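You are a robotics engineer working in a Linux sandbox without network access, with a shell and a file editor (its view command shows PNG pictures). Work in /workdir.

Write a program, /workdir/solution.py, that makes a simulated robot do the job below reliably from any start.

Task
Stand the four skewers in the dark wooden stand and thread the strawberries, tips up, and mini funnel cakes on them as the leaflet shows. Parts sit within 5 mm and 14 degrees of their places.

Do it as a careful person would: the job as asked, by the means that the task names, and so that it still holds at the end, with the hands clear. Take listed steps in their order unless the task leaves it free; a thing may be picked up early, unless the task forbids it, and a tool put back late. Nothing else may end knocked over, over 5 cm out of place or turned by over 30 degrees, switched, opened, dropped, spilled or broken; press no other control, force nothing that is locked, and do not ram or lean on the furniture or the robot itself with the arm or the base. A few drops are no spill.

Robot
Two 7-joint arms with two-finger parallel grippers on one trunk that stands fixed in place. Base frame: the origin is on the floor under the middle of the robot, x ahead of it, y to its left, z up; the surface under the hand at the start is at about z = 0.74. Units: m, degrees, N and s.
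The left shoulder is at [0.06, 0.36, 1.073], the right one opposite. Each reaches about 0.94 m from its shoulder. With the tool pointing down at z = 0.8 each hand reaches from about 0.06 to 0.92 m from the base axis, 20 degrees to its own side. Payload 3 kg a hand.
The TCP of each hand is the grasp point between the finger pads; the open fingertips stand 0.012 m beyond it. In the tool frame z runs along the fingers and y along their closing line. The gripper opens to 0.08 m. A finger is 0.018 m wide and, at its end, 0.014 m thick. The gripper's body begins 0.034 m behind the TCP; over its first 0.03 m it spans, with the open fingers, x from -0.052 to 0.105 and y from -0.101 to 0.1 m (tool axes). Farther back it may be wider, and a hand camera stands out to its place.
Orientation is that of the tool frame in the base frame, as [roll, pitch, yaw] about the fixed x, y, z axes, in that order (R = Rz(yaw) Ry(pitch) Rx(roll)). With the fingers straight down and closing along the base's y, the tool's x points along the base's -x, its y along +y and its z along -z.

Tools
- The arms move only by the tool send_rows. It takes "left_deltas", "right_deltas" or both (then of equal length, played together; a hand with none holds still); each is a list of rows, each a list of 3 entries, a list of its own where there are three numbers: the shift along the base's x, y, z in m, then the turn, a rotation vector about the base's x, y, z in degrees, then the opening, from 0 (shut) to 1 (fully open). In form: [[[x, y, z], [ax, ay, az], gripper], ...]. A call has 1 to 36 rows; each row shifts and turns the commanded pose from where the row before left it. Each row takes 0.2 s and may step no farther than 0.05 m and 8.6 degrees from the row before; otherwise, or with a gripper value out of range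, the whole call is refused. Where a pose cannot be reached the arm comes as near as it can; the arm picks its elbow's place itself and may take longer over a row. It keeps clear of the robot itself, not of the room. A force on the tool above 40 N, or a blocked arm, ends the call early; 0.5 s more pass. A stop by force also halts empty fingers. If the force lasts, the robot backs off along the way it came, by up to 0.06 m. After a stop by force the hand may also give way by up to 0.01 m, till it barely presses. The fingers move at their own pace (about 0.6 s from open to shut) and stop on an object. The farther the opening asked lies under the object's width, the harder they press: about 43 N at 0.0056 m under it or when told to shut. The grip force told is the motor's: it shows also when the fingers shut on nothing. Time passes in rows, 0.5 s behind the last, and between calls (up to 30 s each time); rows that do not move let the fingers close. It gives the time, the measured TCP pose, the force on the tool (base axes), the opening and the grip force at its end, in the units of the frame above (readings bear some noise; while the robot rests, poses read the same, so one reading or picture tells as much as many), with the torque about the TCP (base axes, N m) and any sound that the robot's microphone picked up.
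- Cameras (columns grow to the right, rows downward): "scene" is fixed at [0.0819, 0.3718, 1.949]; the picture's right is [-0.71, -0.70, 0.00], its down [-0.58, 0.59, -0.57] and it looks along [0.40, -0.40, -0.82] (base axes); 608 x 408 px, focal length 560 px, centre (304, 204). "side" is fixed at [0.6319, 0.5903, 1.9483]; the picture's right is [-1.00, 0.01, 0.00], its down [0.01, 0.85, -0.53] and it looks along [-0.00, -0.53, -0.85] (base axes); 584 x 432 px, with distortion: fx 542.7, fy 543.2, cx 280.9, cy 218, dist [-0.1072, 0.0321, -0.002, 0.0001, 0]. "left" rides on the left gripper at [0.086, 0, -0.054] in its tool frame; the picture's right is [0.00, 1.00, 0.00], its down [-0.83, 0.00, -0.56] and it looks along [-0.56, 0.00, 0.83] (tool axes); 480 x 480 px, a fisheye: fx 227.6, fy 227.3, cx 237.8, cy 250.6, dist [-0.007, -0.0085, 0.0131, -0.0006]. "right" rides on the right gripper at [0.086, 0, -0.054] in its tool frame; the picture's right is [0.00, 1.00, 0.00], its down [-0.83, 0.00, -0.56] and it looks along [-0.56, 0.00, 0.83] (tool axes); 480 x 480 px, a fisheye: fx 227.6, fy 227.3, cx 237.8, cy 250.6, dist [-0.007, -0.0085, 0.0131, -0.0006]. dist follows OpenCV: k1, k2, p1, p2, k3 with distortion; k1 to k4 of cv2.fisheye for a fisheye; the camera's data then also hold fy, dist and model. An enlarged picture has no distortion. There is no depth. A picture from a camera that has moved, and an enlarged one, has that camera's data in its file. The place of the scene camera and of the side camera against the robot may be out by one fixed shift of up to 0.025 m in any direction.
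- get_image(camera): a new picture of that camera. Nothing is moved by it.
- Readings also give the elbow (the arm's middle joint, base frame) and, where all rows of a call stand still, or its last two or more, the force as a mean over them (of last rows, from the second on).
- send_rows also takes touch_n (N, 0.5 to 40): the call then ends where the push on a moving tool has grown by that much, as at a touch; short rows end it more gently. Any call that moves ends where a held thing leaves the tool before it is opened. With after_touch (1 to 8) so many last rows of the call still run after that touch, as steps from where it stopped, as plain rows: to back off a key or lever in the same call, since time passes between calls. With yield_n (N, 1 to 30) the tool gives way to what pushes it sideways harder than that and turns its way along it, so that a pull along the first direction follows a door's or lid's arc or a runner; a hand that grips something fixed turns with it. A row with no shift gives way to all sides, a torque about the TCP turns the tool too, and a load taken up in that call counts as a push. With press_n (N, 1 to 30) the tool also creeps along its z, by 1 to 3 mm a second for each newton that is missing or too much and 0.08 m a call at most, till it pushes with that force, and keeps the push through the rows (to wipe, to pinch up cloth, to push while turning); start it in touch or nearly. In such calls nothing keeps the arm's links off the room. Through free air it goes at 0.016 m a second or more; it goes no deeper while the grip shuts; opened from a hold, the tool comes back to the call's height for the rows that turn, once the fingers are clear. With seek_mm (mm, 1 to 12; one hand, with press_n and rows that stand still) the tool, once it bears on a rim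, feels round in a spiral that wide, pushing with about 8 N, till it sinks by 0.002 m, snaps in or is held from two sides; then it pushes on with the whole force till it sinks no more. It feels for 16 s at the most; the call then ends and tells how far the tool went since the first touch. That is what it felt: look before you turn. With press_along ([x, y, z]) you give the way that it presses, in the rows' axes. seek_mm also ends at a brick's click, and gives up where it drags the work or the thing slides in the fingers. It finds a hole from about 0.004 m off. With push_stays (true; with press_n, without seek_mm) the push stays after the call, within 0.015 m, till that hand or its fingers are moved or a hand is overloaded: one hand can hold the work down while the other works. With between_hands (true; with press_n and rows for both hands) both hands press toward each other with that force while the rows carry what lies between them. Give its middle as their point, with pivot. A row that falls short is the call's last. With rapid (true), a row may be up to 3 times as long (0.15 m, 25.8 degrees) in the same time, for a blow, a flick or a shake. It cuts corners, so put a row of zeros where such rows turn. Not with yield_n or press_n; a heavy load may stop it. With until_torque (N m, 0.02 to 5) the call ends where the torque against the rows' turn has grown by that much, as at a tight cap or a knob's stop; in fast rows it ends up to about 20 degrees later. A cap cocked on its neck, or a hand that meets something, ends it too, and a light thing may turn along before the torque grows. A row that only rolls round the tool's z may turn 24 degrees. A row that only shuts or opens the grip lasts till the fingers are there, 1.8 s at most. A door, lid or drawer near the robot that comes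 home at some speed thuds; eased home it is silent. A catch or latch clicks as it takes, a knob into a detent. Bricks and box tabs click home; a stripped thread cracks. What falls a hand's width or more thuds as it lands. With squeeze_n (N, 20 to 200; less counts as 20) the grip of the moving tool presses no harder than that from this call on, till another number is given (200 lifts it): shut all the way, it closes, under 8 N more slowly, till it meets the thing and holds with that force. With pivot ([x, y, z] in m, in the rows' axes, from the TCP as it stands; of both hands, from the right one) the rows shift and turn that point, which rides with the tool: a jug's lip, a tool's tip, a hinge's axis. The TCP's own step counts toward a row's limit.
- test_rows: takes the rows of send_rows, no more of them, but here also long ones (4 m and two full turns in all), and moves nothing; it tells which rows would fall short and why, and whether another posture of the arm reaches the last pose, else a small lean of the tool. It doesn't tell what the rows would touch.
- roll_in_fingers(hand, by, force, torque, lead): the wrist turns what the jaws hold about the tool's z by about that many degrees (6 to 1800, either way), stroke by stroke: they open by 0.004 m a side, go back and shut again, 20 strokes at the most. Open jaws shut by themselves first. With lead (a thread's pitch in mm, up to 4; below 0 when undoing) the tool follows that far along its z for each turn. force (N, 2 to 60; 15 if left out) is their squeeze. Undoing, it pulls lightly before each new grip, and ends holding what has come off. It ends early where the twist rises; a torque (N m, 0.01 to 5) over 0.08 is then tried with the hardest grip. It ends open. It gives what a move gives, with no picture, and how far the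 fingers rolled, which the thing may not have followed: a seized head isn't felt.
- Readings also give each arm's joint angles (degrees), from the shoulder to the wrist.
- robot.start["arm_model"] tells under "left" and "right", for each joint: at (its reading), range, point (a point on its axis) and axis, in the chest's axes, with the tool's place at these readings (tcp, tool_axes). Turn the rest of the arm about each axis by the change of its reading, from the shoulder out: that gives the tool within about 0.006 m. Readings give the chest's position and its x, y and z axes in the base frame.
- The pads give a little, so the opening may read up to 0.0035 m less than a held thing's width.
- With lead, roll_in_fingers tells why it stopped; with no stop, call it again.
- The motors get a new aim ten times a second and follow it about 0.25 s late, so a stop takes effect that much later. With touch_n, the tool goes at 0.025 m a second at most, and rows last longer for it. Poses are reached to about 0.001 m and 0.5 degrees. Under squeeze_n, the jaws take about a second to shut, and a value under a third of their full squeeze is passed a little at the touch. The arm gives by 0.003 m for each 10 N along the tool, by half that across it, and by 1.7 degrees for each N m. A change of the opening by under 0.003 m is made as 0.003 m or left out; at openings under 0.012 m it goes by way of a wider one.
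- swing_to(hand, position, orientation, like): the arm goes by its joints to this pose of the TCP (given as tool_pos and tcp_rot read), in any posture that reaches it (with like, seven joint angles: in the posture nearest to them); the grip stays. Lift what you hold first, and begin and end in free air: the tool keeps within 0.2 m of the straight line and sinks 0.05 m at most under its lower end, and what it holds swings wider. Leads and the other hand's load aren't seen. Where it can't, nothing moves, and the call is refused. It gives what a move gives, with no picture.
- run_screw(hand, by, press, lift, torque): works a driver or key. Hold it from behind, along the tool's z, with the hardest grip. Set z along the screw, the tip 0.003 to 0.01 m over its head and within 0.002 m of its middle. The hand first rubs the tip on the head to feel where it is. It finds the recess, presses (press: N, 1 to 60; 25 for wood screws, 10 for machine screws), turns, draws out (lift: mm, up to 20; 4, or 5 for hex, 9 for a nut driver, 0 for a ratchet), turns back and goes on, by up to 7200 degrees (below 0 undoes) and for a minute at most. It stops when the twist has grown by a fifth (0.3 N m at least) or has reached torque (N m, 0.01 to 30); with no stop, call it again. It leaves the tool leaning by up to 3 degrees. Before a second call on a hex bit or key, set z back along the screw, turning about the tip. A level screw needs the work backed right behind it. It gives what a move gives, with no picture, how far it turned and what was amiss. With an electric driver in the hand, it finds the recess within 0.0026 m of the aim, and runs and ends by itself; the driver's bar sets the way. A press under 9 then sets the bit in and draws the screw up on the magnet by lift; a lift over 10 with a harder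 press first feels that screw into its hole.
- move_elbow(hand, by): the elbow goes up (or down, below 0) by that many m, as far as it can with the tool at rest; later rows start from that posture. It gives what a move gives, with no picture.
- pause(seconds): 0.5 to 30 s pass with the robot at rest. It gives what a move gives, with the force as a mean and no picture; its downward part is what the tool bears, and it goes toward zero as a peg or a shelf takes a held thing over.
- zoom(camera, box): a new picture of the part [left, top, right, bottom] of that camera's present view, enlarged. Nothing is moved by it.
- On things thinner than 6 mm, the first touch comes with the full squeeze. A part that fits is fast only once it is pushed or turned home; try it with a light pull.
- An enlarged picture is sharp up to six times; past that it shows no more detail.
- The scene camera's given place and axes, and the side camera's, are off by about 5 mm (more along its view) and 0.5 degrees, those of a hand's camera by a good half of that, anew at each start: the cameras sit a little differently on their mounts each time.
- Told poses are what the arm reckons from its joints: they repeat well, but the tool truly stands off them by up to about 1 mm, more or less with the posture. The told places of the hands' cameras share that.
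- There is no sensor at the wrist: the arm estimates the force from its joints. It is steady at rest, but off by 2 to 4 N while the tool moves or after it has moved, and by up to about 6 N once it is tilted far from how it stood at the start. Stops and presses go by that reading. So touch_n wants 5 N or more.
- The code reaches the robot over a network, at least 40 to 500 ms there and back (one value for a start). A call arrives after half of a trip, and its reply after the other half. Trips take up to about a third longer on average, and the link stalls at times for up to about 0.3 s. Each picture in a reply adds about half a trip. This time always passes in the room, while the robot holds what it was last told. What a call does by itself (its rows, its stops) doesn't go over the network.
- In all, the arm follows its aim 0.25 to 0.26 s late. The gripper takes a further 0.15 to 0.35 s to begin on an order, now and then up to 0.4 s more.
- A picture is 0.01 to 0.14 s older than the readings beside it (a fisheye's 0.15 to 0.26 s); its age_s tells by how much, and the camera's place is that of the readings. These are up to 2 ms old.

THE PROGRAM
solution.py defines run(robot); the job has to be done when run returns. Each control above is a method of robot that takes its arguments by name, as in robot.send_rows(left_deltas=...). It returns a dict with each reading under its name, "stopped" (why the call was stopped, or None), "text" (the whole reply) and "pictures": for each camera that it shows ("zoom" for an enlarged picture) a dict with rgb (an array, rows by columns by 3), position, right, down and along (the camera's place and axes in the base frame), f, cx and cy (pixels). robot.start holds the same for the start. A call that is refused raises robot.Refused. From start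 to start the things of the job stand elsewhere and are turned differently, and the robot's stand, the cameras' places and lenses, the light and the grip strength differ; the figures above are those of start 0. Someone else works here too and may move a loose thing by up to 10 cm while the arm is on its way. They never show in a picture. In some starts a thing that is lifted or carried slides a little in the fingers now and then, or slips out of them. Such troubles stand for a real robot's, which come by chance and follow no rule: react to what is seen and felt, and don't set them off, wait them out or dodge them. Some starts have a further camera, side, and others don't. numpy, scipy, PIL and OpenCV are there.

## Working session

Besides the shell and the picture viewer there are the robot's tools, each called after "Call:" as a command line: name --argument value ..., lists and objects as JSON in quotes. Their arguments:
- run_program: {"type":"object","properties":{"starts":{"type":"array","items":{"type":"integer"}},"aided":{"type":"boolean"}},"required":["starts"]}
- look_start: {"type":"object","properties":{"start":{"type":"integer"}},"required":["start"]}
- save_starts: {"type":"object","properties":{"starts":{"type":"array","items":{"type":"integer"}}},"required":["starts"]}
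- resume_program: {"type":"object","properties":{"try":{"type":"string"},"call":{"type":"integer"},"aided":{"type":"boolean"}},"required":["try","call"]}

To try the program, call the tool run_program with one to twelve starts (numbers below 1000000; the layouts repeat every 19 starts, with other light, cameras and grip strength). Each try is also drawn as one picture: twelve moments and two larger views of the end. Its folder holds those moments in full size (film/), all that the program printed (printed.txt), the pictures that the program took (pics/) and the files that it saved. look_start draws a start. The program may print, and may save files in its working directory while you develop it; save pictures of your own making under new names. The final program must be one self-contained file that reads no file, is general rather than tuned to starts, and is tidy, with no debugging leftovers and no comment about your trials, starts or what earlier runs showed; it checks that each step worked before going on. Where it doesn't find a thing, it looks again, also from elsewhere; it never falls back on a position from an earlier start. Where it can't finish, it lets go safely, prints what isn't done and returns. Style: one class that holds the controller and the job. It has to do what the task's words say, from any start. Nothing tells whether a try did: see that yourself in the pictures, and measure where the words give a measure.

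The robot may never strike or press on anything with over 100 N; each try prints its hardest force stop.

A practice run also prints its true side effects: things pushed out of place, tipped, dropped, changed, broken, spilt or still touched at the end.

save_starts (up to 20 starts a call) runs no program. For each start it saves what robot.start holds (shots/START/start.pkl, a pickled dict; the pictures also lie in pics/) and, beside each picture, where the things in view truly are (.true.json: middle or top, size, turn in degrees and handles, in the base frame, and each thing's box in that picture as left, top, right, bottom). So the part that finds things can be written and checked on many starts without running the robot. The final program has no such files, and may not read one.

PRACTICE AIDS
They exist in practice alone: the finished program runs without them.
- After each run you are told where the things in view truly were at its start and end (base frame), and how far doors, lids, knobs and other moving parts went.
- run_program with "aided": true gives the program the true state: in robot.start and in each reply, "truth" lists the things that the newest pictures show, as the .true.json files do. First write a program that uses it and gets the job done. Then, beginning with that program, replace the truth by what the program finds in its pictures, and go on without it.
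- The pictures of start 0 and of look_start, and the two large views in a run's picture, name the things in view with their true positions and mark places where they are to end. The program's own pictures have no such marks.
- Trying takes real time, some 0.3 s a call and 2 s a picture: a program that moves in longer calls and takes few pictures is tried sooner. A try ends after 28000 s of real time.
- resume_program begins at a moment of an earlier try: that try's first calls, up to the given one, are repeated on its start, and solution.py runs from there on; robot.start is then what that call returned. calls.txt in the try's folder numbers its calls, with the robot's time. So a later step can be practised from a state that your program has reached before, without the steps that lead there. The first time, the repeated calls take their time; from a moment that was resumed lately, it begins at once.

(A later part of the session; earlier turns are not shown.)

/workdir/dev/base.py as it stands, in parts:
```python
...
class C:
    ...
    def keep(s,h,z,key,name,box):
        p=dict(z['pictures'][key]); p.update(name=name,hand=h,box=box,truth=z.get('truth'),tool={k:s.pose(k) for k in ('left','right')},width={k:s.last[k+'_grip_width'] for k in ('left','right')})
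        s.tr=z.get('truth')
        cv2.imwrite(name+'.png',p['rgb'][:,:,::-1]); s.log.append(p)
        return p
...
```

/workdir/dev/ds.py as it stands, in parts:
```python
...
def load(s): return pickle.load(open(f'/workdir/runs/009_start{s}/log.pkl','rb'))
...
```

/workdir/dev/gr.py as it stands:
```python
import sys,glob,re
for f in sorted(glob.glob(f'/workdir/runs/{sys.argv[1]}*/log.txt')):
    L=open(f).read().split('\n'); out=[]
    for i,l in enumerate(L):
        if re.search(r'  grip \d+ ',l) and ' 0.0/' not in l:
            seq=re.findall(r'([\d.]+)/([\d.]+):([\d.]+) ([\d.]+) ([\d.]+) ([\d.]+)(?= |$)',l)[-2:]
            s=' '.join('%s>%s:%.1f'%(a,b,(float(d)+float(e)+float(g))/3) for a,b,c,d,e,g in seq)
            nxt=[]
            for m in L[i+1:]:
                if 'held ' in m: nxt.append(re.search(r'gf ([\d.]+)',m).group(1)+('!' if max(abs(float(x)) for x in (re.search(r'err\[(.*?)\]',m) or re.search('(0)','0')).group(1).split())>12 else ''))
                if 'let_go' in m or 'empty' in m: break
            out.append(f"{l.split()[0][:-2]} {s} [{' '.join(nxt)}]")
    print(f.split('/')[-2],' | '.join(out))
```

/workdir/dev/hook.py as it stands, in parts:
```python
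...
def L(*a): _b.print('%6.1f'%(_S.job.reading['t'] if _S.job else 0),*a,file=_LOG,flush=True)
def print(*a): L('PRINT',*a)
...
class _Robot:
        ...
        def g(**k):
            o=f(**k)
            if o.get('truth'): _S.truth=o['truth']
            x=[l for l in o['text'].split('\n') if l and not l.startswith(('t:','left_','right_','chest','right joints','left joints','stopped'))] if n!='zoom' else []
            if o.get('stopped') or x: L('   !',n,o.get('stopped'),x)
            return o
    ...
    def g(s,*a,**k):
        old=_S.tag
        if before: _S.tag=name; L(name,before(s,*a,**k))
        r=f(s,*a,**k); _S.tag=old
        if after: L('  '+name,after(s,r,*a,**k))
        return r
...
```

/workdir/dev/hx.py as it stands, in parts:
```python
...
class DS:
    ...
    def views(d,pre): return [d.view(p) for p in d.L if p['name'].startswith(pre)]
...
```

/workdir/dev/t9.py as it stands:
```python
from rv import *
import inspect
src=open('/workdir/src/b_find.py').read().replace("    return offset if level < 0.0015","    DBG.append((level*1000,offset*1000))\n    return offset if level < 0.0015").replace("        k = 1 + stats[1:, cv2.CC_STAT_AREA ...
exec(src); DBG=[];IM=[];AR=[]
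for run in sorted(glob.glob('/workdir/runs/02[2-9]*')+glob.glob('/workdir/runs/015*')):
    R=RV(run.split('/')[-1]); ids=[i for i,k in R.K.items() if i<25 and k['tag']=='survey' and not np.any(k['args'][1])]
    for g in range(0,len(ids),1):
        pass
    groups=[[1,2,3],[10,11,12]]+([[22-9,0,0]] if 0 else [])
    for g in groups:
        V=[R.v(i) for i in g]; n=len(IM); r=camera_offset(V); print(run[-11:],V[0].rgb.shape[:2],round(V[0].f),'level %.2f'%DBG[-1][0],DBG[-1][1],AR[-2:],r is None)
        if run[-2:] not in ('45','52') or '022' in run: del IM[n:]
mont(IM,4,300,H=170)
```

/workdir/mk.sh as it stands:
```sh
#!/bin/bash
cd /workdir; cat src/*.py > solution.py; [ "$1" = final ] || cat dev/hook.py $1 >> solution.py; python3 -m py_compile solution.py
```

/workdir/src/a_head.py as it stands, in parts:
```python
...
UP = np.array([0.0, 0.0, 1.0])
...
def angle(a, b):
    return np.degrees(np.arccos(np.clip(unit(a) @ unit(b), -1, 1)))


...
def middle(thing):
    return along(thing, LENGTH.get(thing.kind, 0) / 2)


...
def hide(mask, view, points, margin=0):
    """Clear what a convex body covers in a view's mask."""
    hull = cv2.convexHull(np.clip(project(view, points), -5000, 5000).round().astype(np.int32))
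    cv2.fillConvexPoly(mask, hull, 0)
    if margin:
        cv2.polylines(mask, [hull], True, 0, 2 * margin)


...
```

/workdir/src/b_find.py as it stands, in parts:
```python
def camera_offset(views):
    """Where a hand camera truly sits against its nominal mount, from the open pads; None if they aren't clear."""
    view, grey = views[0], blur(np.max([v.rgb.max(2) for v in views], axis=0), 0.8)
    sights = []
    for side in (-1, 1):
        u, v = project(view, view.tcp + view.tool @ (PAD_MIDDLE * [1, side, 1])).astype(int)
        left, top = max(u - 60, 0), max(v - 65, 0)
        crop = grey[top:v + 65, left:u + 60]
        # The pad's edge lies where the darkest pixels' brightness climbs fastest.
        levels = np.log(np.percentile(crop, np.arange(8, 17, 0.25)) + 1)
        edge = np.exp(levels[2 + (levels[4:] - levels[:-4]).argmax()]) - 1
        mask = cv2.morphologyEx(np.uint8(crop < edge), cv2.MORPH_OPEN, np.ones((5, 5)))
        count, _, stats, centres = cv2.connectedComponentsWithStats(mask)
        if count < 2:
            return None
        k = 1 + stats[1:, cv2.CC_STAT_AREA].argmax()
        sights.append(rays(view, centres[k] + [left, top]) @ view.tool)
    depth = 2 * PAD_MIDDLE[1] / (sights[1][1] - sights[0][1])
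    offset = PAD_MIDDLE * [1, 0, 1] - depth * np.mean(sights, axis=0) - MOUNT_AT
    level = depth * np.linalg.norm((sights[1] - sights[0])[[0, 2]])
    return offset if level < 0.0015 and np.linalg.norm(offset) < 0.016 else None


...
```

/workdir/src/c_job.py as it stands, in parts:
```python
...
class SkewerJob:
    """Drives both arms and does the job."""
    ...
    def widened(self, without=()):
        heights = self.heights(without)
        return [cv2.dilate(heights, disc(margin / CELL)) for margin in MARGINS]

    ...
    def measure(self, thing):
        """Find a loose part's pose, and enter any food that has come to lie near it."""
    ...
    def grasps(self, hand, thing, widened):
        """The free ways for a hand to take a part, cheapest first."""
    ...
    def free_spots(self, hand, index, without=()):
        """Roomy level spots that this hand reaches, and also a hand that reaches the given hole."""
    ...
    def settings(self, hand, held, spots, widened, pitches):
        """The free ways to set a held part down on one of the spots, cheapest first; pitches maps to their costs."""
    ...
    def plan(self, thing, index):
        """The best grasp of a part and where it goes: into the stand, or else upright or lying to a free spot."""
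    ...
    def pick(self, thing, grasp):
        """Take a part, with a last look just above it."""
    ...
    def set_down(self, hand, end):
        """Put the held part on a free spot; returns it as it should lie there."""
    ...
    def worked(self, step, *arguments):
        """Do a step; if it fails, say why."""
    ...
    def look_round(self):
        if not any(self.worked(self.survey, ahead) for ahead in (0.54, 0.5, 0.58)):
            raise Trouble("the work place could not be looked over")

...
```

View /workdir/tmp/a.png

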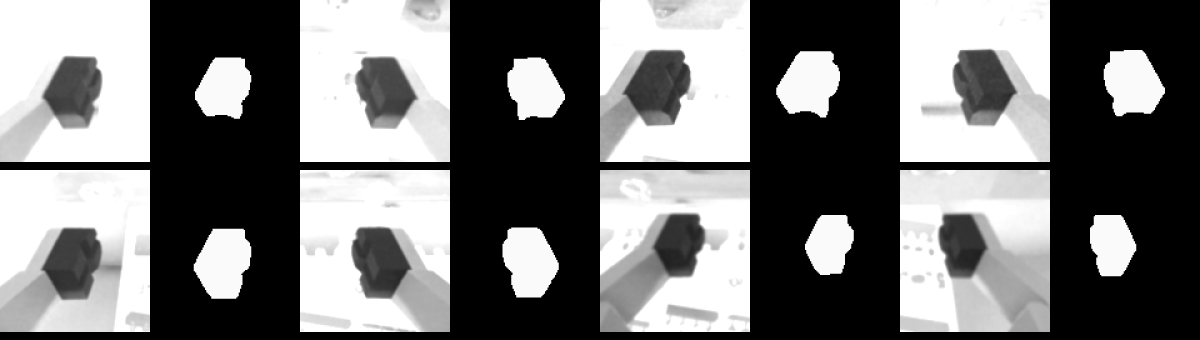

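```bash
cd /workdir && python3 - <<'E'
def sub(f,a,b):
    s=open(f).read(); assert s.count(a)==1,(f,a); open(f,'w').write(s.replace(a,b))
sub('src/b_find.py','''        levels = np.log(np.percentile(crop, np.arange(8, 17, 0.25)) + 1)
        edge = np.exp(levels[2 + (levels[4:] - levels[:-4]).argmax()]) - 1
''','''        levels = np.percentile(crop, np.arange(8, 16, 0.25))
        edge = levels[2 + (levels[4:] - levels[:-4]).argmax()]
''')
E
cd dev; python3 t9.py | sed 's/np.int32//g; s/(480, 480) 222//' | grep -v 022_start[345][0-9]
cd ..; cat > dev/e11.py <<'E'

def _exp(s):
    s.look_round()
    left=s.hands[1]
    def tt(th):
        T=[x for x in _S.truth if 'berry' in x['name']]; x=min(T,key=lambda x:np.linalg.norm(x['centre']-middle(th))); return x['tilt']
    def lay(th):
        s.measure(th)
        if angle(th.axis,UP)>50: return th
        w=s.widened([th]); g=[g for g in s.grasps(left,th,w) if g.key[0]==-20][0]
        e=s.settings(left,g.held,s.free_spots(left,0,[th]),w,{45:0})[0]
        s.pick(th,g); return s.set_down(left,e)
    def right(th):
        for k in range(4):
            s.measure(th); t0=tt(th)
            if t0<40: L('EXP right done after',k); return
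            p=s.plan(th,0); s.pick(th,p.grasp); th=s.set_down(p.grasp.hand,p.end); L('EXP  step',t0,p.grasp.hand.name[0],p.grasp.key,'%.0f'%angle(p.end.axis,UP))
    def go(f,th):
        try: f(th)
        except (Trouble,IndexError) as e:
            L('EXP trouble',repr(e))
            for h in s.hands: s.worked(s.empty,h,0)
            s.look_round()
    def B(): return sorted([t for t in s.loose if t.kind=='berry'],key=lambda t:np.linalg.norm(t.at[:2]-[0.62,0.25]))
    for rnd in range(2):
        for n in range(3):
            go(lay,[t for t in B() if tt(t)<40][0]); s.look_round()
        for n in range(5):
            l=[t for t in B() if tt(t)>40]
            if l: go(right,l[n%len(l)]); s.look_round()
SkewerJob.run=_exp
SkewerJob.seatings=lambda *a:[]
_sv=SkewerJob.survey
def _survey(s,a):
    T={}
    _sv(s,a)
    for k in _S.keep[-6:]:
        for x in k['truth']: T[tuple(x['centre'])]=x
    _S.truth=list(T.values())
SkewerJob.survey=_survey
E
./mk.sh dev/e11.py
```

```text
015_start38  level 0.15 [-1.9 -0.6  4.5] [(1989), (1982)] False
015_start38  level 0.19 [-3.6  2.4 -0.3] [(1925), (1866)] False
015_start40  level 0.03 [-0.  -0.7 -0. ] [(1782), (1823)] False
015_start40  level 0.29 [3.7 1.1 1.2] [(1743), (1749)] False
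015_start41  level 0.63 [-3.9  1.1  0.9] [(1943), (1863)] False
015_start41  level 0.31 [ 0.4  2.9 -1.8] [(1659), (1632)] False
015_start45  level 0.99 [-1.1 -1.1  3.5] [(1980), (1740)] False
015_start45  level 1.01 [-6.4  1.6  5. ] [(1969), (2256)] False
015_start46  level 0.41 [-1.5  0.4  3.9] [(2021), (2019)] False
015_start46  level 0.71 [ 1.3 -1.4 -1.7] [(1632), (1708)] False
015_start52  level 0.42 [ 1.  -0.2  3. ] [(1939), (1901)] False
015_start52  level 0.27 [ 4.  2. -6.] [(1399), (1436)] False
/022_start4  level 0.05 [-1.2  0.4  1.8] [(1948), (1901)] False
/022_start4  level 0.09 [1.6 0.4 1.1] [(1826), (1825)] False
/022_start5  level 0.13 [ 4.1 -1.  -0.1] [(1629), (1675)] False
/022_start5  level 0.10 [1.4 3.2 1.4] [(1824), (1788)] False
```

Call:
run_program --starts '[41,46,45,52,4,5]' --aided true

```text
start 41: the program ran to its end; ended at 946 s after 702 calls; force stops 0; side effects: skewer berry broken; picture: runs/023_start41/film.png
truly, at the start (base frame, m): bamboo skewer middle [0.55, 0.075, 0.818], turned -90.0 degrees; cored strawberry middle [0.592, 0.445, 0.756], turned -7.0 degrees; mini funnel cake middle [0.472, -0.238, 0.748], turned 162.0 degrees; cored strawberry middle [0.558, 0.166, 0.769], turned -137.0 degrees; bamboo skewer middle [0.55, 0.005, 0.818], turned -90.0 degrees; mini funnel cake middle [0.573, -0.35, 0.76], turned -94.0 degrees; cored strawberry middle [0.582, 0.29, 0.769], turned 159.0 degrees; mini funnel cake middle [0.592, -0.487, 0.748], turned -79.0 degrees; bamboo skewer middle [0.55, -0.065, 0.818], turned -90.0 degrees; mini funnel cake middle [0.608, -0.246, 0.76], turned 80.0 degrees; cored strawberry middle [0.733, 0.371, 0.769], turned 167.0 degrees; mini funnel cake middle [0.78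, -0.38, 0.76], turned 33.0 degrees; bamboo skewer middle [0.55, -0.135, 0.818], turned -90.0 degrees; cored strawberry middle [0.652, 0.308, 0.769], turned 33.0 degrees; mini funnel cake middle [0.78, -0.273, 0.76], turned -48.0 degrees; cored strawberry middle [0.659, 0.38, 0.769], turned 17.0 degrees
truly, at the end (base frame, m): bamboo skewer middle [0.55, 0.075, 0.818], turned -90.0 degrees; cored strawberry middle [0.794, 0.334, 0.769], turned 176.0 degrees; mini funnel cake middle [0.472, -0.238, 0.748], turned 162.0 degrees; cored strawberry middle [0.523, 0.241, 0.769], turned -113.0 degrees; bamboo skewer middle [0.55, 0.005, 0.818], turned -90.0 degrees; mini funnel cake middle [0.573, -0.35, 0.76], turned -94.0 degrees; cored strawberry middle [0.54, 0.329, 0.769], turned 177.0 degrees; mini funnel cake middle [0.592, -0.487, 0.748], turned -79.0 degrees; bamboo skewer middle [0.55, -0.065, 0.818], turned -90.0 degrees; mini funnel cake middle [0.608, -0.246, 0.76], turned 80.0 degrees; cored strawberry middle [0.733, 0.371, 0.769], turned 167.0 degrees; mini funnel cake middle [0.78, -0.38, 0.76], turned 33.0 degrees; bamboo skewer middle [0.55, -0.135, 0.818], turned -90.0 degrees; cored strawberry middle [0.635, 0.194, 0.769], turned 66.0 degrees; mini funnel cake middle [0.78, -0.273, 0.76], turned -48.0 degrees; cored strawberry middle [0.659, 0.38, 0.769], turned 17.0 degrees

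start 46: the program ran to its end; ended at 501 s after 283 calls; force stops 0; side effects: none; picture: runs/023_start46/film.png
truly, at the start (base frame, m): bamboo skewer middle [0.55, -0.125, 0.818], turned -90.0 degrees; cored strawberry middle [0.604, 0.079, 0.769], turned 176.0 degrees; mini funnel cake middle [0.507, -0.441, 0.76], turned -32.0 degrees; cored strawberry middle [0.457, -0.011, 0.756], turned -100.0 degrees; bamboo skewer middle [0.55, -0.195, 0.818], turned -90.0 degrees; mini funnel cake middle [0.556, -0.516, 0.76], turned -90.0 degrees; cored strawberry middle [0.601, 0.181, 0.769], turned 134.0 degrees; mini funnel cake middle [0.582, -0.675, 0.755], turned 55.0 degrees; bamboo skewer middle [0.55, -0.265, 0.818], turned -90.0 degrees; mini funnel cake middle [0.684, -0.512, 0.76], turned 126.0 degrees; cored strawberry middle [0.629, 0.024, 0.769], turned 170.0 degrees; mini funnel cake middle [0.788, -0.54, 0.76], turned 31.0 degrees; bamboo skewer middle [0.55, -0.335, 0.818], turned -90.0 degrees; cored strawberry middle [0.79, 0.029, 0.769], turned -150.0 degrees; mini funnel cake middle [0.724, -0.622, 0.76], turned 162.0 degrees; cored strawberry middle [0.69, 0.087, 0.769], turned 50.0 degrees
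truly, at the end (base frame, m): bamboo skewer middle [0.55, -0.125, 0.818], turned -90.0 degrees; cored strawberry middle [0.564, 0.019, 0.769], turned 177.0 degrees; mini funnel cake middle [0.507, -0.441, 0.76], turned -32.0 degrees; cored strawberry middle [0.521, -0.599, 0.769], turned 93.0 degrees; bamboo skewer middle [0.55, -0.195, 0.818], turned -90.0 degrees; mini funnel cake middle [0.556, -0.516, 0.76], turned -90.0 degrees; cored strawberry middle [0.516, 0.107, 0.768], turned 174.0 degrees; mini funnel cake middle [0.582, -0.675, 0.755], turned 55.0 degrees; bamboo skewer middle [0.55, -0.265, 0.818], turned -90.0 degrees; mini funnel cake middle [0.684, -0.512, 0.76], turned 126.0 degrees; cored strawberry middle [0.629, 0.024, 0.769], turned 170.0 degrees; mini funnel cake middle [0.788, -0.54, 0.76], turned 31.0 degrees; bamboo skewer middle [0.55, -0.335, 0.818], turned -90.0 degrees; cored strawberry middle [0.79, 0.029, 0.769], turned -150.0 degrees; mini funnel cake middle [0.724, -0.622, 0.76], turned 163.0 degrees; cored strawberry middle [0.599, 0.14, 0.769], turned 51.0 degrees
crash

start 45: the program ran to its end; ended at 1317 s after 858 calls; force stops 0; side effects: none; picture: runs/023_start45/film.png
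truly, at the start (base frame, m): bamboo skewer middle [0.6, 0.025, 0.818], turned -90.0 degrees; cored strawberry middle [0.585, 0.101, 0.769], turned 165.0 degrees; mini funnel cake middle [0.522, -0.245, 0.748], turned -61.0 degrees; cored strawberry middle [0.519, 0.13, 0.757], turned -108.0 degrees; bamboo skewer middle [0.6, -0.045, 0.818], turned -90.0 degrees; mini funnel cake middle [0.646, -0.426, 0.76], turned -18.0 degrees; cored strawberry middle [0.649, 0.267, 0.769], turned -62.0 degrees; mini funnel cake middle [0.624, -0.522, 0.756], turned 3.0 degrees; bamboo skewer middle [0.6, -0.115, 0.818], turned -90.0 degrees; mini funnel cake middle [0.736, -0.348, 0.76], turned 81.0 degrees; cored strawberry middle [0.707, 0.395, 0.756], turned 0.0 degrees; mini funnel cake middle [0.843, -0.371, 0.76], turned 127.0 degrees; bamboo skewer middle [0.6, -0.185, 0.818], turned -90.0 degrees; cored strawberry middle [0.748, 0.181, 0.769], turned 9.0 degrees; mini funnel cake middle [0.734, -0.439, 0.76], turned -109.0 degrees; cored strawberry middle [0.822, 0.294, 0.769], turned -44.0 degrees
truly, at the end (base frame, m): bamboo skewer middle [0.599, 0.02, 0.818], turned -91.0 degrees; cored strawberry middle [0.576, 0.199, 0.769], turned -172.0 degrees; mini funnel cake middle [0.522, -0.245, 0.748], turned -61.0 degrees; cored strawberry middle [0.519, 0.13, 0.757], turned -108.0 degrees; bamboo skewer middle [0.6, -0.045, 0.818], turned -90.0 degrees; mini funnel cake middle [0.646, -0.426, 0.76], turned -18.0 degrees; cored strawberry middle [0.573, 0.29, 0.769], turned -114.0 degrees; mini funnel cake middle [0.624, -0.522, 0.756], turned 3.0 degrees; bamboo skewer middle [0.6, -0.115, 0.818], turned -90.0 degrees; mini funnel cake middle [0.736, -0.348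, 0.76], turned 81.0 degrees; cored strawberry middle [0.707, 0.395, 0.756], turned 0.0 degrees; mini funnel cake middle [0.843, -0.371, 0.76], turned 127.0 degrees; bamboo skewer middle [0.6, -0.185, 0.818], turned -90.0 degrees; cored strawberry middle [0.651, 0.32, 0.769], turned 81.0 degrees; mini funnel cake middle [0.734, -0.439, 0.76], turned -109.0 degrees; cored strawberry middle [0.822, 0.294, 0.769], turned -44.0 degrees

start 52: the program ran to its end; ended at 409 s after 324 calls; force stops 0; side effects: skewer berry broken; skewer berry is still touched; picture: runs/023_start52/film.png
truly, at the start (base frame, m): bamboo skewer middle [0.55, 0.075, 0.818], turned -90.0 degrees; cored strawberry middle [0.594, 0.443, 0.756], turned -35.0 degrees; mini funnel cake middle [0.559, -0.214, 0.76], turned 30.0 degrees; cored strawberry middle [0.52, 0.136, 0.769], turned 70.0 degrees; bamboo skewer middle [0.55, 0.005, 0.818], turned -90.0 degrees; mini funnel cake middle [0.582, -0.36, 0.76], turned -13.0 degrees; cored strawberry middle [0.57, 0.194, 0.769], turned 90.0 degrees; mini funnel cake middle [0.605, -0.449, 0.76], turned -120.0 degrees; bamboo skewer middle [0.55, -0.065, 0.818], turned -90.0 degrees; mini funnel cake middle [0.785, -0.284, 0.76], turned -2.0 degrees; cored strawberry middle [0.679, 0.231, 0.769], turned -147.0 degrees; mini funnel cake middle [0.725, -0.356, 0.76], turned -105.0 degrees; bamboo skewer middle [0.55, -0.135, 0.818], turned -90.0 degrees; cored strawberry middle [0.774, 0.215, 0.769], turned 143.0 degrees; mini funnel cake middle [0.783, -0.449, 0.76], turned -55.0 degrees; cored strawberry middle [0.687, 0.298, 0.769], turned -44.0 degrees
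truly, at the end (base frame, m): bamboo skewer middle [0.55, 0.075, 0.818], turned -90.0 degrees; cored strawberry middle [0.378, 0.55, 1.075], turned -33.0 degrees; mini funnel cake middle [0.559, -0.214, 0.76], turned 30.0 degrees; cored strawberry middle [0.516, 0.131, 0.769], turned 70.0 degrees; bamboo skewer middle [0.55, 0.005, 0.818], turned -90.0 degrees; mini funnel cake middle [0.582, -0.36, 0.76], turned -13.0 degrees; cored strawberry middle [0.533, 0.16, 0.769], turned -162.0 degrees; mini funnel cake middle [0.605, -0.449, 0.76], turned -120.0 degrees; bamboo skewer middle [0.55, -0.065, 0.818], turned -90.0 degrees; mini funnel cake middle [0.785, -0.284, 0.76], turned -2.0 degrees; cored strawberry middle [0.518, 0.342, 0.769], turned 159.0 degrees; mini funnel cake middle [0.725, -0.356, 0.76], turned -105.0 degrees; bamboo skewer middle [0.55, -0.135, 0.818], turned -90.0 degrees; cored strawberry middle [0.774, 0.215, 0.769], turned 143.0 degrees; mini funnel cake middle [0.783, -0.449, 0.76], turned -55.0 degrees; cored strawberry middle [0.687, 0.298, 0.769], turned -44.0 degrees
crash

start 4: the program ran to its end; ended at 1022 s after 603 calls; force stops 0; side effects: skewer berry is still touched; picture: runs/023_start4/film.png
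truly, at the start (base frame, m): bamboo skewer middle [0.6, 0.025, 0.818], turned -90.0 degrees; cored strawberry middle [0.646, 0.238, 0.769], turned 170.0 degrees; mini funnel cake middle [0.578, -0.289, 0.76], turned 28.0 degrees; cored strawberry middle [0.52, 0.162, 0.757], turned -179.0 degrees; bamboo skewer middle [0.6, -0.045, 0.818], turned -90.0 degrees; mini funnel cake middle [0.652, -0.373, 0.76], turned -23.0 degrees; cored strawberry middle [0.566, 0.098, 0.769], turned -132.0 degrees; mini funnel cake middle [0.648, -0.474, 0.76], turned -90.0 degrees; bamboo skewer middle [0.6, -0.115, 0.818], turned -90.0 degrees; mini funnel cake middle [0.831, -0.359, 0.76], turned 70.0 degrees; cored strawberry middle [0.667, 0.303, 0.769], turned -28.0 degrees; mini funnel cake middle [0.74, -0.349, 0.76], turned -166.0 degrees; bamboo skewer middle [0.6, -0.185, 0.818], turned -90.0 degrees; cored strawberry middle [0.767, 0.175, 0.769], turned -101.0 degrees; mini funnel cake middle [0.772, -0.485, 0.76], turned 71.0 degrees; cored strawberry middle [0.789, 0.275, 0.769], turned 0.0 degrees
truly, at the end (base frame, m): bamboo skewer middle [0.6, 0.025, 0.818], turned -90.0 degrees; cored strawberry middle [0.654, 0.225, 0.768], turned 160.0 degrees; mini funnel cake middle [0.578, -0.289, 0.76], turned 28.0 degrees; cored strawberry middle [0.575, 0.264, 0.769], turned 153.0 degrees; bamboo skewer middle [0.6, -0.045, 0.818], turned -90.0 degrees; mini funnel cake middle [0.652, -0.373, 0.76], turned -23.0 degrees; cored strawberry middle [0.566, 0.098, 0.769], turned -132.0 degrees; mini funnel cake middle [0.648, -0.474, 0.76], turned -90.0 degrees; bamboo skewer middle [0.6, -0.115, 0.818], turned -90.0 degrees; mini funnel cake middle [0.831, -0.359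, 0.76], turned 70.0 degrees; cored strawberry middle [0.377, 0.551, 1.073], turned -81.0 degrees; mini funnel cake middle [0.74, -0.349, 0.76], turned -166.0 degrees; bamboo skewer middle [0.6, -0.185, 0.818], turned -90.0 degrees; cored strawberry middle [0.767, 0.175, 0.769], turned -101.0 degrees; mini funnel cake middle [0.772, -0.485, 0.76], turned 71.0 degrees; cored strawberry middle [0.789, 0.275, 0.769], turned 0.0 degrees
crash

start 5: the program ran to its end; ended at 834 s after 614 calls; force stops 0; side effects: none; picture: runs/023_start5/film.png
truly, at the start (base frame, m): bamboo skewer middle [0.55, -0.025, 0.818], turned -90.0 degrees; cored strawberry middle [0.477, 0.129, 0.757], turned 139.0 degrees; mini funnel cake middle [0.472, -0.276, 0.748], turned -26.0 degrees; cored strawberry middle [0.525, 0.043, 0.769], turned 49.0 degrees; bamboo skewer middle [0.55, -0.095, 0.818], turned -90.0 degrees; mini funnel cake middle [0.574, -0.404, 0.76], turned -3.0 degrees; cored strawberry middle [0.596, 0.146, 0.769], turned 84.0 degrees; mini funnel cake middle [0.596, -0.555, 0.76], turned 159.0 degrees; bamboo skewer middle [0.55, -0.165, 0.818], turned -90.0 degrees; mini funnel cake middle [0.777, -0.443, 0.76], turned 3.0 degrees; cored strawberry middle [0.697, 0.091, 0.769], turned 111.0 degrees; mini funnel cake middle [0.7, -0.402, 0.76], turned 89.0 degrees; bamboo skewer middle [0.55, -0.235, 0.818], turned -90.0 degrees; cored strawberry middle [0.618, 0.075, 0.769], turned 57.0 degrees; mini funnel cake middle [0.794, -0.353, 0.76], turned 90.0 degrees; cored strawberry middle [0.779, 0.195, 0.769], turned 52.0 degrees
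truly, at the end (base frame, m): bamboo skewer middle [0.55, -0.025, 0.818], turned -90.0 degrees; cored strawberry middle [0.477, 0.129, 0.757], turned 139.0 degrees; mini funnel cake middle [0.472, -0.276, 0.748], turned -26.0 degrees; cored strawberry middle [0.525, 0.043, 0.769], turned 49.0 degrees; bamboo skewer middle [0.55, -0.095, 0.818], turned -90.0 degrees; mini funnel cake middle [0.574, -0.404, 0.76], turned -3.0 degrees; cored strawberry middle [0.547, 0.174, 0.769], turned -155.0 degrees; mini funnel cake middle [0.596, -0.555, 0.76], turned 159.0 degrees; bamboo skewer middle [0.55, -0.165, 0.818], turned -90.0 degrees; mini funnel cake middle [0.777, -0.443, 0.76], turned 3.0 degrees; cored strawberry middle [0.697, 0.091, 0.769], turned 111.0 degrees; mini funnel cake middle [0.7, -0.402, 0.76], turned 89.0 degrees; bamboo skewer middle [0.55, -0.235, 0.818], turned -90.0 degrees; cored strawberry middle [0.525, 0.246, 0.769], turned 66.0 degrees; mini funnel cake middle [0.794, -0.353, 0.76], turned 90.0 degrees; cored strawberry middle [0.601, 0.09, 0.769], turned 72.0 degrees
```

```bash
cd /workdir && for f in runs/023*/log.txt; do echo == $f; grep "EXP\|PRINT\|MOVEFAIL\|  ! " $f | sed 's/  */ /g; s/EXP //; s/Trouble//' | cut -c1-130 | tr '\n' '|'; echo; grep -A40 CRASH $f | tail -5 | cut -c1-150; done; python3 dev/gr.py 023 | cut -c1-1100
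```

```text
== runs/023_start4/log.txt
 235.1 ! send_rows stopped in row 9 (left hand): the force on the tool changed by as much as was asked; the commanded pose now lie| 243.7 ! send_rows None ['left hand out of reach, approached as far as the arm can: row 7 (row 7: the arm is stretched; short by 0| 247.8 MOVEFAIL left [ 380. 550. 1080.] (array([0., 0., 0.]), np.float64(7.105427357601002e-15), np.float64(14.300277449185586)) a| 247.8 PRINT Setback: the left arm stopped: it fell short| 249.0 ! send_rows None ['left hand out of reach, approached as far as the arm can: row 1 (row 1: the arm is stretched; short by 0| 252.0 MOVEFAIL left [ 380. 550. 1080.] (array([0., 0., 0.]), np.float64(7.105427357601002e-15), np.float64(14.300277449185586)) a| 252.0 PRINT Setback: the left arm stopped: it fell short| 334.3 step 106 l (-60, 2) 25| 353.5 right done after 1| 433.4 step 105 l (-70, 2) 35| 443.0 right done after 1| 536.8 step 105 l (-60, 2) 25| 557.2 right done after 1| 637.6 ! send_rows stopped in row 9 (left hand): the force on the tool changed by as much as was asked; the commanded pose now lie| 910.1 step 105 l (-65, 6) 30| 920.5 right done after 1|1003.3 ! send_rows None ['left hand out of reach, approached as far as the arm can: row 1 (row 1: joint 6 at its end (1 is at the |1006.0 MOVEFAIL left [585.7 175.3 784.8] (array([-20. , -34.6, 0. ]), np.float64(-30.00000002085399), np.float64(34.35496574624216|1006.0 trouble ('the left arm stopped: it fell short')|1008.3 ! send_rows None ['left hand out of reach, approached as far as the arm can: row 3 (row 3: joint 6 at its end (1 is at the |1011.3 MOVEFAIL left [586.2 177.2 784.2] (array([-20. , -34.6, 0. ]), np.float64(-30.00000002085399), np.float64(34.15661967786957|1011.3 PRINT Setback: the left arm stopped: it fell short|1017.8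 PRINT Setback: it found no way there; nothing moved|1019.5 PRINT Setback: it found no way there; nothing moved|1021.2 PRINT Setback: it found no way there; nothing moved| p=s.plan(th,0); s.pick(th,p.grasp); th=s.set_down(p.grasp.hand,p.end); L('step',t0,p.grasp.hand.name[0],p.grasp.key,'%.0f'%angle(|
  File "solution.py", line 1135, in look_round
    raise Trouble("the work place could not be looked over")
<run_path>.Trouble: the work place could not be looked over

1021.2 end real 990.3311734199524
== runs/023_start41/log.txt
 259.4 step 106 l (-60, 0) 30| 276.0 right done after 1| 341.9 step 106 l (-105, 2) 105| 392.2 step 105 l (-65, 4) 35| 408.1 right done after 2| 467.0 step 106 l (-75, 6) 35| 473.9 right done after 1| 728.5 step 105 l (-75, 8) 35| 742.9 right done after 1| 823.9 step 106 l (-55, 2) 20| 840.7 right done after 1| 908.1 step 106 l (-60, 2) 30| 923.9 right done after 1|
== runs/023_start45/log.txt
 66.5 ! send_rows stopped in row 6 (left hand): the force on the tool changed by as much as was asked; the commanded pose now lies| 240.0 ! send_rows None ['the left forearm leant on something, up to 7 N']| 242.5 ! send_rows None ['the left forearm leant on something, up to 7 N']| 244.1 ! send_rows None ['the left forearm leant on something, up to 6 N']| 245.2 ! send_rows None ['the left forearm leant on something, up to 6 N']| 328.2 step 105 l (-75, 6) 35| 347.1 right done after 1| 381.6 trouble ('there is no free way to take the berry')| 490.6 step 106 l (-65, 2) 30| 510.6 right done after 1| 546.0 trouble ('there is no free way to take the berry')| 609.6 trouble ('there is no free way to take the berry')| 951.0 step 106 l (-65, 2) 30| 968.7 right done after 1|1045.0 step 106 l (-60, 4) 25|1065.7 right done after 1|1143.7 step 106 l (-55, 2) 20|1152.2 right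 done after 1|1199.4 trouble ('there is no free way to take the berry')|1261.8 trouble ('there is no free way to take the berry')|
== runs/023_start46/log.txt
 141.0 trouble ('the berry has moved')| 356.5 step 106 l (-55, 2) 20| 376.8 right done after 1| 484.0 step 105 r (-60, 4) 25| 484.0 ! send_rows None ['right hand out of reach, approached as far as the arm can: row 6 (row 6: joint 6, 7 at its end (1 is at | 488.4 MOVEFAIL right [ 486.5 -497.8 930. ] (array([0., 0., 0.]), np.float64(3.552713678800501e-15), np.float64(27.09049892656668)| 488.4 trouble ('the right arm stopped: it fell short')| 489.7 ! send_rows None ['right hand out of reach, approached as far as the arm can: row 1 (row 1: joint 6, 7 at its end (1 is at | 493.2 MOVEFAIL right [ 540. -500. 1040.] (array([0., 0., 0.]), np.float64(0.0), np.float64(28.73979529168804)) at [ 499.3 -560.5 | 493.2 PRINT Setback: the right arm stopped: it fell short| 494.4 ! send_rows None ['right hand out of reach, approached as far as the arm can: row 1 (row 1: joint 6, 7 at its end (1 is at | 497.0 MOVEFAIL right [ 500. -500. 1040.] (array([0., 0., 0.]), np.float64(-3.552713678800501e-15), np.float64(27.34987578006988))| 497.0 PRINT Setback: the right arm stopped: it fell short| 498.3 ! send_rows None ['right hand out of reach, approached as far as the arm can: row 1 (row 1: joint 6, 7 at its end (1 is at | 500.9 MOVEFAIL right [ 580. -500. 1040.] (array([0., 0., 0.]), np.float64(-7.105427357601002e-15), np.float64(29.931511840507795)| 500.9 PRINT Setback: the right arm stopped: it fell short|
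    ~~~~~~~~~~~~^^
  File "solution.py", line 1135, in look_round
    raise Trouble("the work place could not be looked over")
<run_path>.Trouble: the work place could not be looked over

== runs/023_start5/log.txt
 103.9 trouble ('the berry has moved')| 273.5 step 105 l (-60, 4) 25| 289.5 right done after 1| 352.4 step 106 l (-70, 0) 35| 370.4 right done after 1| 638.4 step 106 l (-60, 4) 25| 645.9 right done after 1| 713.0 step 105 l (-55, 4) 25| 730.6 right done after 1| 793.6 step 106 l (-75, 10) 35| 811.9 right done after 1|
== runs/023_start52/log.txt
 33.4 trouble ('the berry has moved')| 127.1 ! send_rows stopped in row 2 (left hand): the held thing left the tool; the commanded pose is now the measured one []| 142.1 ! send_rows stopped in row 7 (left hand): the force on the tool changed by as much as was asked; the commanded pose now lie| 213.1 ! send_rows stopped in row 8 (left hand): the force on the tool changed by as much as was asked; the commanded pose now lie| 280.2 step 104 l (-75, 6) 35| 296.4 right done after 1| 362.4 step 105 l (-105, 0) 105| 394.5 ! send_rows None ['left hand out of reach, approached as far as the arm can: row 4 (row 4: joint 6 at its end (1 is at the | 397.1 MOVEFAIL left [530.2 252.5 779.3] (array([-17.5, -30.3, 0. ]), np.float64(-30.00000001806533), np.float64(27.87579454966686| 397.1 trouble ('the left arm stopped: it fell short')| 398.9 ! send_rows None ['left hand out of reach, approached as far as the arm can: row 6 (row 6: joint 6 at its end (1 is at the | 401.8 MOVEFAIL left [529. 252.3 780.1] (array([-17.5, -30.3, 0. ]), np.float64(-30.000000018065307), np.float64(27.92967486697770| 401.8 PRINT Setback: the left arm stopped: it fell short| 407.1 PRINT Setback: it found no way there; nothing moved| 408.2 PRINT Setback: it found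 no way there; nothing moved| 409.2 PRINT Setback: it found no way there; nothing moved| p=s.plan(th,0); s.pick(th,p.grasp); th=s.set_down(p.grasp.hand,p.end); L('step',t0,p.grasp.hand.name[0],p.grasp.key,'%.0f'%angle(|
  File "solution.py", line 1135, in look_round
    raise Trouble("the work place could not be looked over")
<run_path>.Trouble: the work place could not be looked over

 409.2 end real 420.68559861183167
023_start4 66 38.5>38.6:0.1 37.3>35.9:4.5 [4.6 4.5] | 146 38.1>38.2:0.1 37.0>37.4:1.0 [0.9 0.6] | 228 37.0>37.1:0.0 36.2>36.3:0.7 [0.6 1.0] | 319 37.7>37.8:0.3 37.0>37.1:1.1 [1.1 1.5] | 419 38.1>37.8:0.1 37.0>37.4:1.2 [1.2 1.5] | 521 37.7>37.8:0.2 37.0>37.4:1.2 [1.6 1.3] | 629 37.0>37.1:0.0 36.2>36.3:0.6 [0.6 0.6] | 712 38.1>38.2:0.1 37.0>37.4:0.7 [0.3 0.4] | 810 37.0>37.1:0.1 36.2>36.3:0.5 [1.0 0.1] | 894 38.1>37.8:0.0 37.0>37.4:1.1 [1.6 1.3] | 994 38.5>38.2:0.0 37.3>37.4:0.6 [0.5 0.8]
023_start41 52 37.5>37.5:0.1 36.5>36.6:0.5 [0.4 0.1] | 106 37.5>37.7:0.7 [0.8 0.8] | 177 36.5>36.6:0.2 35.5>35.9:1.2 [1.1 0.6] | 245 37.9>38.0:0.3 36.9>37.2:1.1 [0.9 0.5] | 326 38.0>38.0:0.0 37.0>37.2:0.9 [0.8 1.0] | 379 38.1>38.1:0.0 37.1>37.3:0.7 [0.7 0.4] | 456 38.1>38.1:0.1 37.1>37.3:0.7 [0.8 0.4] | 527 38.0>38.1:0.1 37.1>37.4:0.9 [0.9 1.3] | 589 37.5>37.7:0.9 [0.8 0.8] | 644 37.7>38.0:0.6 [0.7 0.3] | 715 38.0>38.0:0.1 37.0>37.3:0.9 [0.9 0.8] | 810 36.0>36.0:0.0 35.0>35.2:0.7 [1.3 0.2] | 895 38.0>38.0:0.1 37.0>37.2:1.2 [1.5 0.6]
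023_start45 60 38.1>38.1:0.0 37.0>37.0:0.5 [0.2 0.4] | 137 38.1>38.1:0.0 37.0>37.3:0.5 [0.7 0.4] | 233 36.0>36.2:0.4 35.2>35.6:1.8 [2.2 1.3] | 312 37.6>37.8:0.3 36.8>37.0:1.1 [1.3 1.3] | 474 38.1>38.1:0.1 37.0>37.5:1.3 [1.2 0.9] | 707 38.1>38.1:0.1 37.0>37.3:0.6 [0.5 0.5] | 789 37.8>38.1:0.3 37.0>37.5:1.2 [0.6 1.1] | 864 38.1>38.1:0.0 37.0>37.3:1.1 [1.3 0.9] | 938 38.1>38.1:0.1 37.0>37.5:0.7 [0.9 0.6] | 1031 38.1>38.1:0.1 37.0>37.3:0.7 [0.9 0.8] | 1130 38.1>38.1:0.0 37.0>37.3:0.7 [0.8 0.5]
023_start46 66 38.2>38.0:0.1 37.0>37.6:1.1 [1.1 0.7] | 253 37.4>37.6:0.0 36.7>36.9:0.7 [0.5 1.2] | 341 38.2>38.0:0.0 37.0>37.2:0.7 [0.6 0.9] | 466 37.0>37.2:0.4 36.3>37.2:1.5 [1.6 1.4]
023_start5 55 36.9>37.1:0.0 36.0>36.2:0.6 [0.2 0.9] | 189 38.0>38.0:0.2 36.9>37.4:1.0 [0.9 1.3] | 259 38.0>38.0:0.0 36.9>37.4:0.8 [0.7 1.1] | 340 38.0>38.0:0.0 36.9>37.4:0.9 [1.3 0.9] | 420 38.0>38.0:0.1 36.9>37.4:0.9 [1.0 0.6] | 492 38.0>38.0:0.0 36.9>37.4:0.5 [0.1 0.2] | 560 36.9>37.1:0.4 36.0>36.5:0.9 [1.1 0.7] | 625 38.0>38.0:0.1 36.9>37.4:0.7 [1.1 1.0] | 698 38.0>38.0:0.1 36.9>37.4:0.9 [1.3 1.0] | 781 38.0>38.0:0.0 36.9>37.4:0.5 [0.6 0.8]
023_start52 136 34.2>31.2:0.0 33.5>33.8:0.6 [0.9 0.8] | 205 37.0>37.0:0.0 36.0>36.2:0.6 [0.7 0.6] | 269 38.5>38.5:0.1 37.5>37.5:0.7 [0.5 0.3] | 350 37.5>37.7:0.2 36.8>37.2:1.1 [1.2 1.1] | 388 38.0>38.0:0.0 37.0>37.5:0.9 [1.5 0.8]
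```

```bash
cd /workdir && ls runs/023_start41 | head -20; head -c 600 runs/023_start41/calls.txt; python3 - <<'E'
import pickle
K=pickle.load(open('runs/023_start41/views.pkl','rb'))
keys={}
for k in K:
    for x in k['truth']:
        if 'berry' in x['name']: keys.setdefault((x['name'],tuple(sorted(x)),tuple(x['size'])),[]).append(k['id'])
for a,b in keys.items(): print(a,b[0],b[-1],len(b))
E
grep "  grip [0-9]" runs/023_start41/log.txt | cut -c1-200;  grep "  grip [0-9]" runs/023_start52/log.txt | cut -c1-200
```

```text
calls.txt
film
film.png
log.txt
pics
printed.txt
solution.py
views.pkl
1 1.0 s send_rows
2 3.5 s send_rows
3 6.2 s send_rows
4 6.3 s zoom
5 6.3 s zoom
6 8.3 s send_rows
7 8.3 s zoom
8 8.6 s zoom
9 10.5 s send_rows
10 10.6 s zoom
11 10.6 s zoom
12 11.8 s send_rows
13 15.1 s send_rows
14 17.0 s send_rows
15 17.1 s zoom
16 17.1 s zoom
17 19.1 s send_rows
18 19.1 s zoom
19 19.2 s zoom
20 21.0 s send_rows
21 21.1 s zoom
22 21.2 s zoom
23 25.3 s send_rows
24 25.4 s zoom
25 25.5 s zoom
26 27.1 s send_rows
27 27.1 s zoom
28 27.2 s zoom
29 28.8 s send_rows
30 28.8 s zoom
31 28.9 s zoom
32 32.8 s send_rows
33 32.8 s zoom
34 33.8 s send_rows
35 36.8 s send_rows
36 38.1 s se('cored strawberry', ('centre', 'foot_top_z', 'name', 'size', 'tilt', 'yaw'), (0.038, 0.036, 0.034)) 1 243 1458
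  52.2   grip 15 38.5/38.5:0.1 0.0 0.0 0.0 41.5/41.5:0.1 37.5/37.5:0.2 0.0 0.1 0.1 40.5/40.5:0.1 36.5/36.6:0.4 0.4 0.6 0.4
 106.6   grip 5 42.5/41.5:0.1 37.5/37.7:0.7 0.8 0.6 0.8
 177.4   grip 15 37.5/37.5:0.1 0.1 0.0 0.1 40.5/40.5:0.0 36.5/36.6:0.1 0.1 0.2 0.2 39.5/39.5:0.0 35.5/35.9:1.0 1.4 1.2 1.1
 245.1   grip 10 42.5/41.9:0.1 37.9/38.0:0.1 0.2 0.1 0.7 41.0/40.9:0.1 36.9/37.2:0.7 1.2 1.1 0.9
 326.6   grip 10 42.5/42.0:0.0 38.0/38.0:0.1 0.1 0.0 0.0 41.0/41.0:0.0 37.0/37.2:0.9 0.7 1.2 0.8
 379.8   grip 10 42.5/42.1:0.1 38.1/38.1:0.0 0.1 0.0 0.0 41.1/41.1:0.1 37.1/37.3:0.8 0.7 0.7 0.7
 456.1   grip 10 42.5/42.1:0.1 38.1/38.1:0.0 0.1 0.0 0.1 41.1/41.1:0.1 37.1/37.3:0.7 0.7 0.5 0.8
 527.4   grip 10 42.5/42.0:0.0 38.0/38.1:0.0 0.1 0.0 0.2 41.1/41.1:0.1 37.1/37.4:0.7 0.8 0.9 0.9
 589.5   grip 5 42.5/41.5:0.1 37.5/37.7:0.6 1.0 0.8 0.8
 644.1   grip 5 42.5/41.7:0.1 37.7/38.0:0.7 0.7 0.4 0.7
 715.4   grip 10 42.5/42.0:0.0 38.0/38.0:0.1 0.0 0.1 0.2 41.0/41.0:0.0 37.0/37.3:0.9 1.2 0.7 0.9
 810.9   grip 20 37.0/37.0:0.0 0.1 0.1 0.0 40.0/40.0:0.1 36.0/36.0:0.0 0.0 0.0 0.0 39.0/39.0:0.0 35.0/35.2:0.7 0.3 0.6 1.3
 895.4   grip 10 42.5/42.0:0.0 38.0/38.0:0.0 0.1 0.1 0.0 41.0/41.0:0.1 37.0/37.2:1.1 0.8 1.3 1.5
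 136.7   grip 30 35.3/35.2:0.2 0.3 0.1 0.2 38.2/38.2:0.0 34.2/31.2:17.0 0.0 0.0 0.1 37.5/37.5:0.1 33.5/33.8:0.2 0.8 0.1 0.9
 205.4   grip 15 38.0/38.0:0.0 0.1 0.0 0.1 41.0/41.0:0.1 37.0/37.0:0.0 0.0 0.0 0.1 40.0/40.0:0.0 36.0/36.2:0.5 0.4 0.7 0.7
 269.1   grip 10 42.5/42.5:0.1 38.5/38.5:0.0 0.0 0.0 0.2 41.5/41.5:0.0 37.5/37.5:0.5 0.1 1.4 0.5
 350.9   grip 15 38.5/38.5:0.0 0.1 0.1 0.1 41.5/41.5:0.0 37.5/37.7:0.0 0.1 0.3 0.3 40.7/40.8:0.0 36.8/37.2:1.4 1.3 0.9 1.2
 388.9   grip 10 42.5/42.0:0.1 38.0/38.0:0.0 0.0 0.1 0.0 41.0/41.0:0.2 37.0/37.5:1.3 0.4 0.9 1.5
```

```bash
cd /workdir && cp solution.py tmp/e11_solution.py && printf 'def run(robot):\n    robot.pause(seconds=0.5)\n' > solution.py && python3 - <<'E'
import re
C=[(int(l.split()[0]),float(l.split()[1])) for l in open('runs/023_start41/calls.txt')]
for l in open('runs/023_start41/log.txt'):
    if re.search(r'^ *[\d.]+ (pick|let_go|set_down|grip) ',l):
        t=float(l.split()[0]); print(l.split()[1],t,max(n for n,u in C if u<=t+0.06),end=' | ' if 'let_go' not in l else '\n')
E
```

```text
pick 28.8 30 | grip 36.8 35 | set_down 53.9 52 | let_go 59.3 55
pick 92.7 81 | grip 100.9 87 | set_down 108.4 94 | let_go 116.4 97
pick 149.8 124 | grip 160.9 132 | set_down 179.0 149 | let_go 185.1 152
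pick 218.9 179 | grip 233.4 185 | set_down 246.8 198 | let_go 255.8 201
pick 305.2 239 | grip 315.3 244 | set_down 328.3 257 | let_go 338.3 259
pick 354.9 270 | grip 369.0 277 | set_down 381.5 290 | let_go 388.5 292
pick 436.0 330 | grip 445.2 335 | set_down 457.9 348 | let_go 463.5 350
pick 507.0 386 | grip 516.2 392 | set_down 529.0 404 | let_go 536.7 407
pick 572.3 435 | grip 583.9 442 | set_down 591.2 450 | let_go 597.2 452
pick 629.7 478 | grip 638.2 484 | set_down 645.7 491 | let_go 653.8 494
pick 695.4 521 | grip 704.2 527 | set_down 717.0 539 | let_go 724.9 542
pick 775.9 580 | grip 789.9 587 | set_down 812.5 609 | let_go 820.2 612
pick 871.6 651 | grip 884.0 656 | set_down 897.1 669 | let_go 904.4 672
```

Call:
resume_program --try "runs/023_start41" --call 400

```text
start 41: the program ran to its end; ended at 527 s after 1 calls; force stops 0; side effects: skewer berry is still touched; picture: runs/024_start41/film.png
truly, at the start (base frame, m): bamboo skewer middle [0.55, 0.075, 0.818], turned -90.0 degrees; cored strawberry middle [0.592, 0.445, 0.756], turned -7.0 degrees; mini funnel cake middle [0.472, -0.238, 0.748], turned 162.0 degrees; cored strawberry middle [0.558, 0.166, 0.769], turned -137.0 degrees; bamboo skewer middle [0.55, 0.005, 0.818], turned -90.0 degrees; mini funnel cake middle [0.573, -0.35, 0.76], turned -94.0 degrees; cored strawberry middle [0.582, 0.29, 0.769], turned 159.0 degrees; mini funnel cake middle [0.592, -0.487, 0.748], turned -79.0 degrees; bamboo skewer middle [0.55, -0.065, 0.818], turned -90.0 degrees; mini funnel cake middle [0.608, -0.246, 0.76], turned 80.0 degrees; cored strawberry middle [0.733, 0.371, 0.769], turned 167.0 degrees; mini funnel cake middle [0.78, -0.38, 0.76], turned 33.0 degrees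; bamboo skewer middle [0.55, -0.135, 0.818], turned -90.0 degrees; cored strawberry middle [0.652, 0.308, 0.769], turned 33.0 degrees; mini funnel cake middle [0.78, -0.273, 0.76], turned -48.0 degrees; cored strawberry middle [0.659, 0.38, 0.769], turned 17.0 degrees
truly, at the end (base frame, m): bamboo skewer middle [0.55, 0.075, 0.818], turned -90.0 degrees; cored strawberry middle [0.612, 0.297, 0.769], turned -165.0 degrees; mini funnel cake middle [0.472, -0.238, 0.748], turned 162.0 degrees; cored strawberry middle [0.52, 0.241, 0.769], turned -100.0 degrees; bamboo skewer middle [0.55, 0.005, 0.818], turned -90.0 degrees; mini funnel cake middle [0.573, -0.35, 0.76], turned -94.0 degrees; cored strawberry middle [0.54, 0.329, 0.769], turned 177.0 degrees; mini funnel cake middle [0.592, -0.487, 0.748], turned -79.0 degrees; bamboo skewer middle [0.55, -0.065, 0.818], turned -90.0 degrees; mini funnel cake middle [0.608, -0.246, 0.76], turned 80.0 degrees; cored strawberry middle [0.733, 0.371, 0.769], turned 167.0 degrees; mini funnel cake middle [0.78, -0.38, 0.76], turned 33.0 degrees; bamboo skewer middle [0.55, -0.135, 0.818], turned -90.0 degrees; cored strawberry middle [0.647, 0.207, 0.769], turned -6.0 degrees; mini funnel cake middle [0.78, -0.273, 0.76], turned -48.0 degrees; cored strawberry middle [0.659, 0.38, 0.769], turned 17.0 degrees
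```

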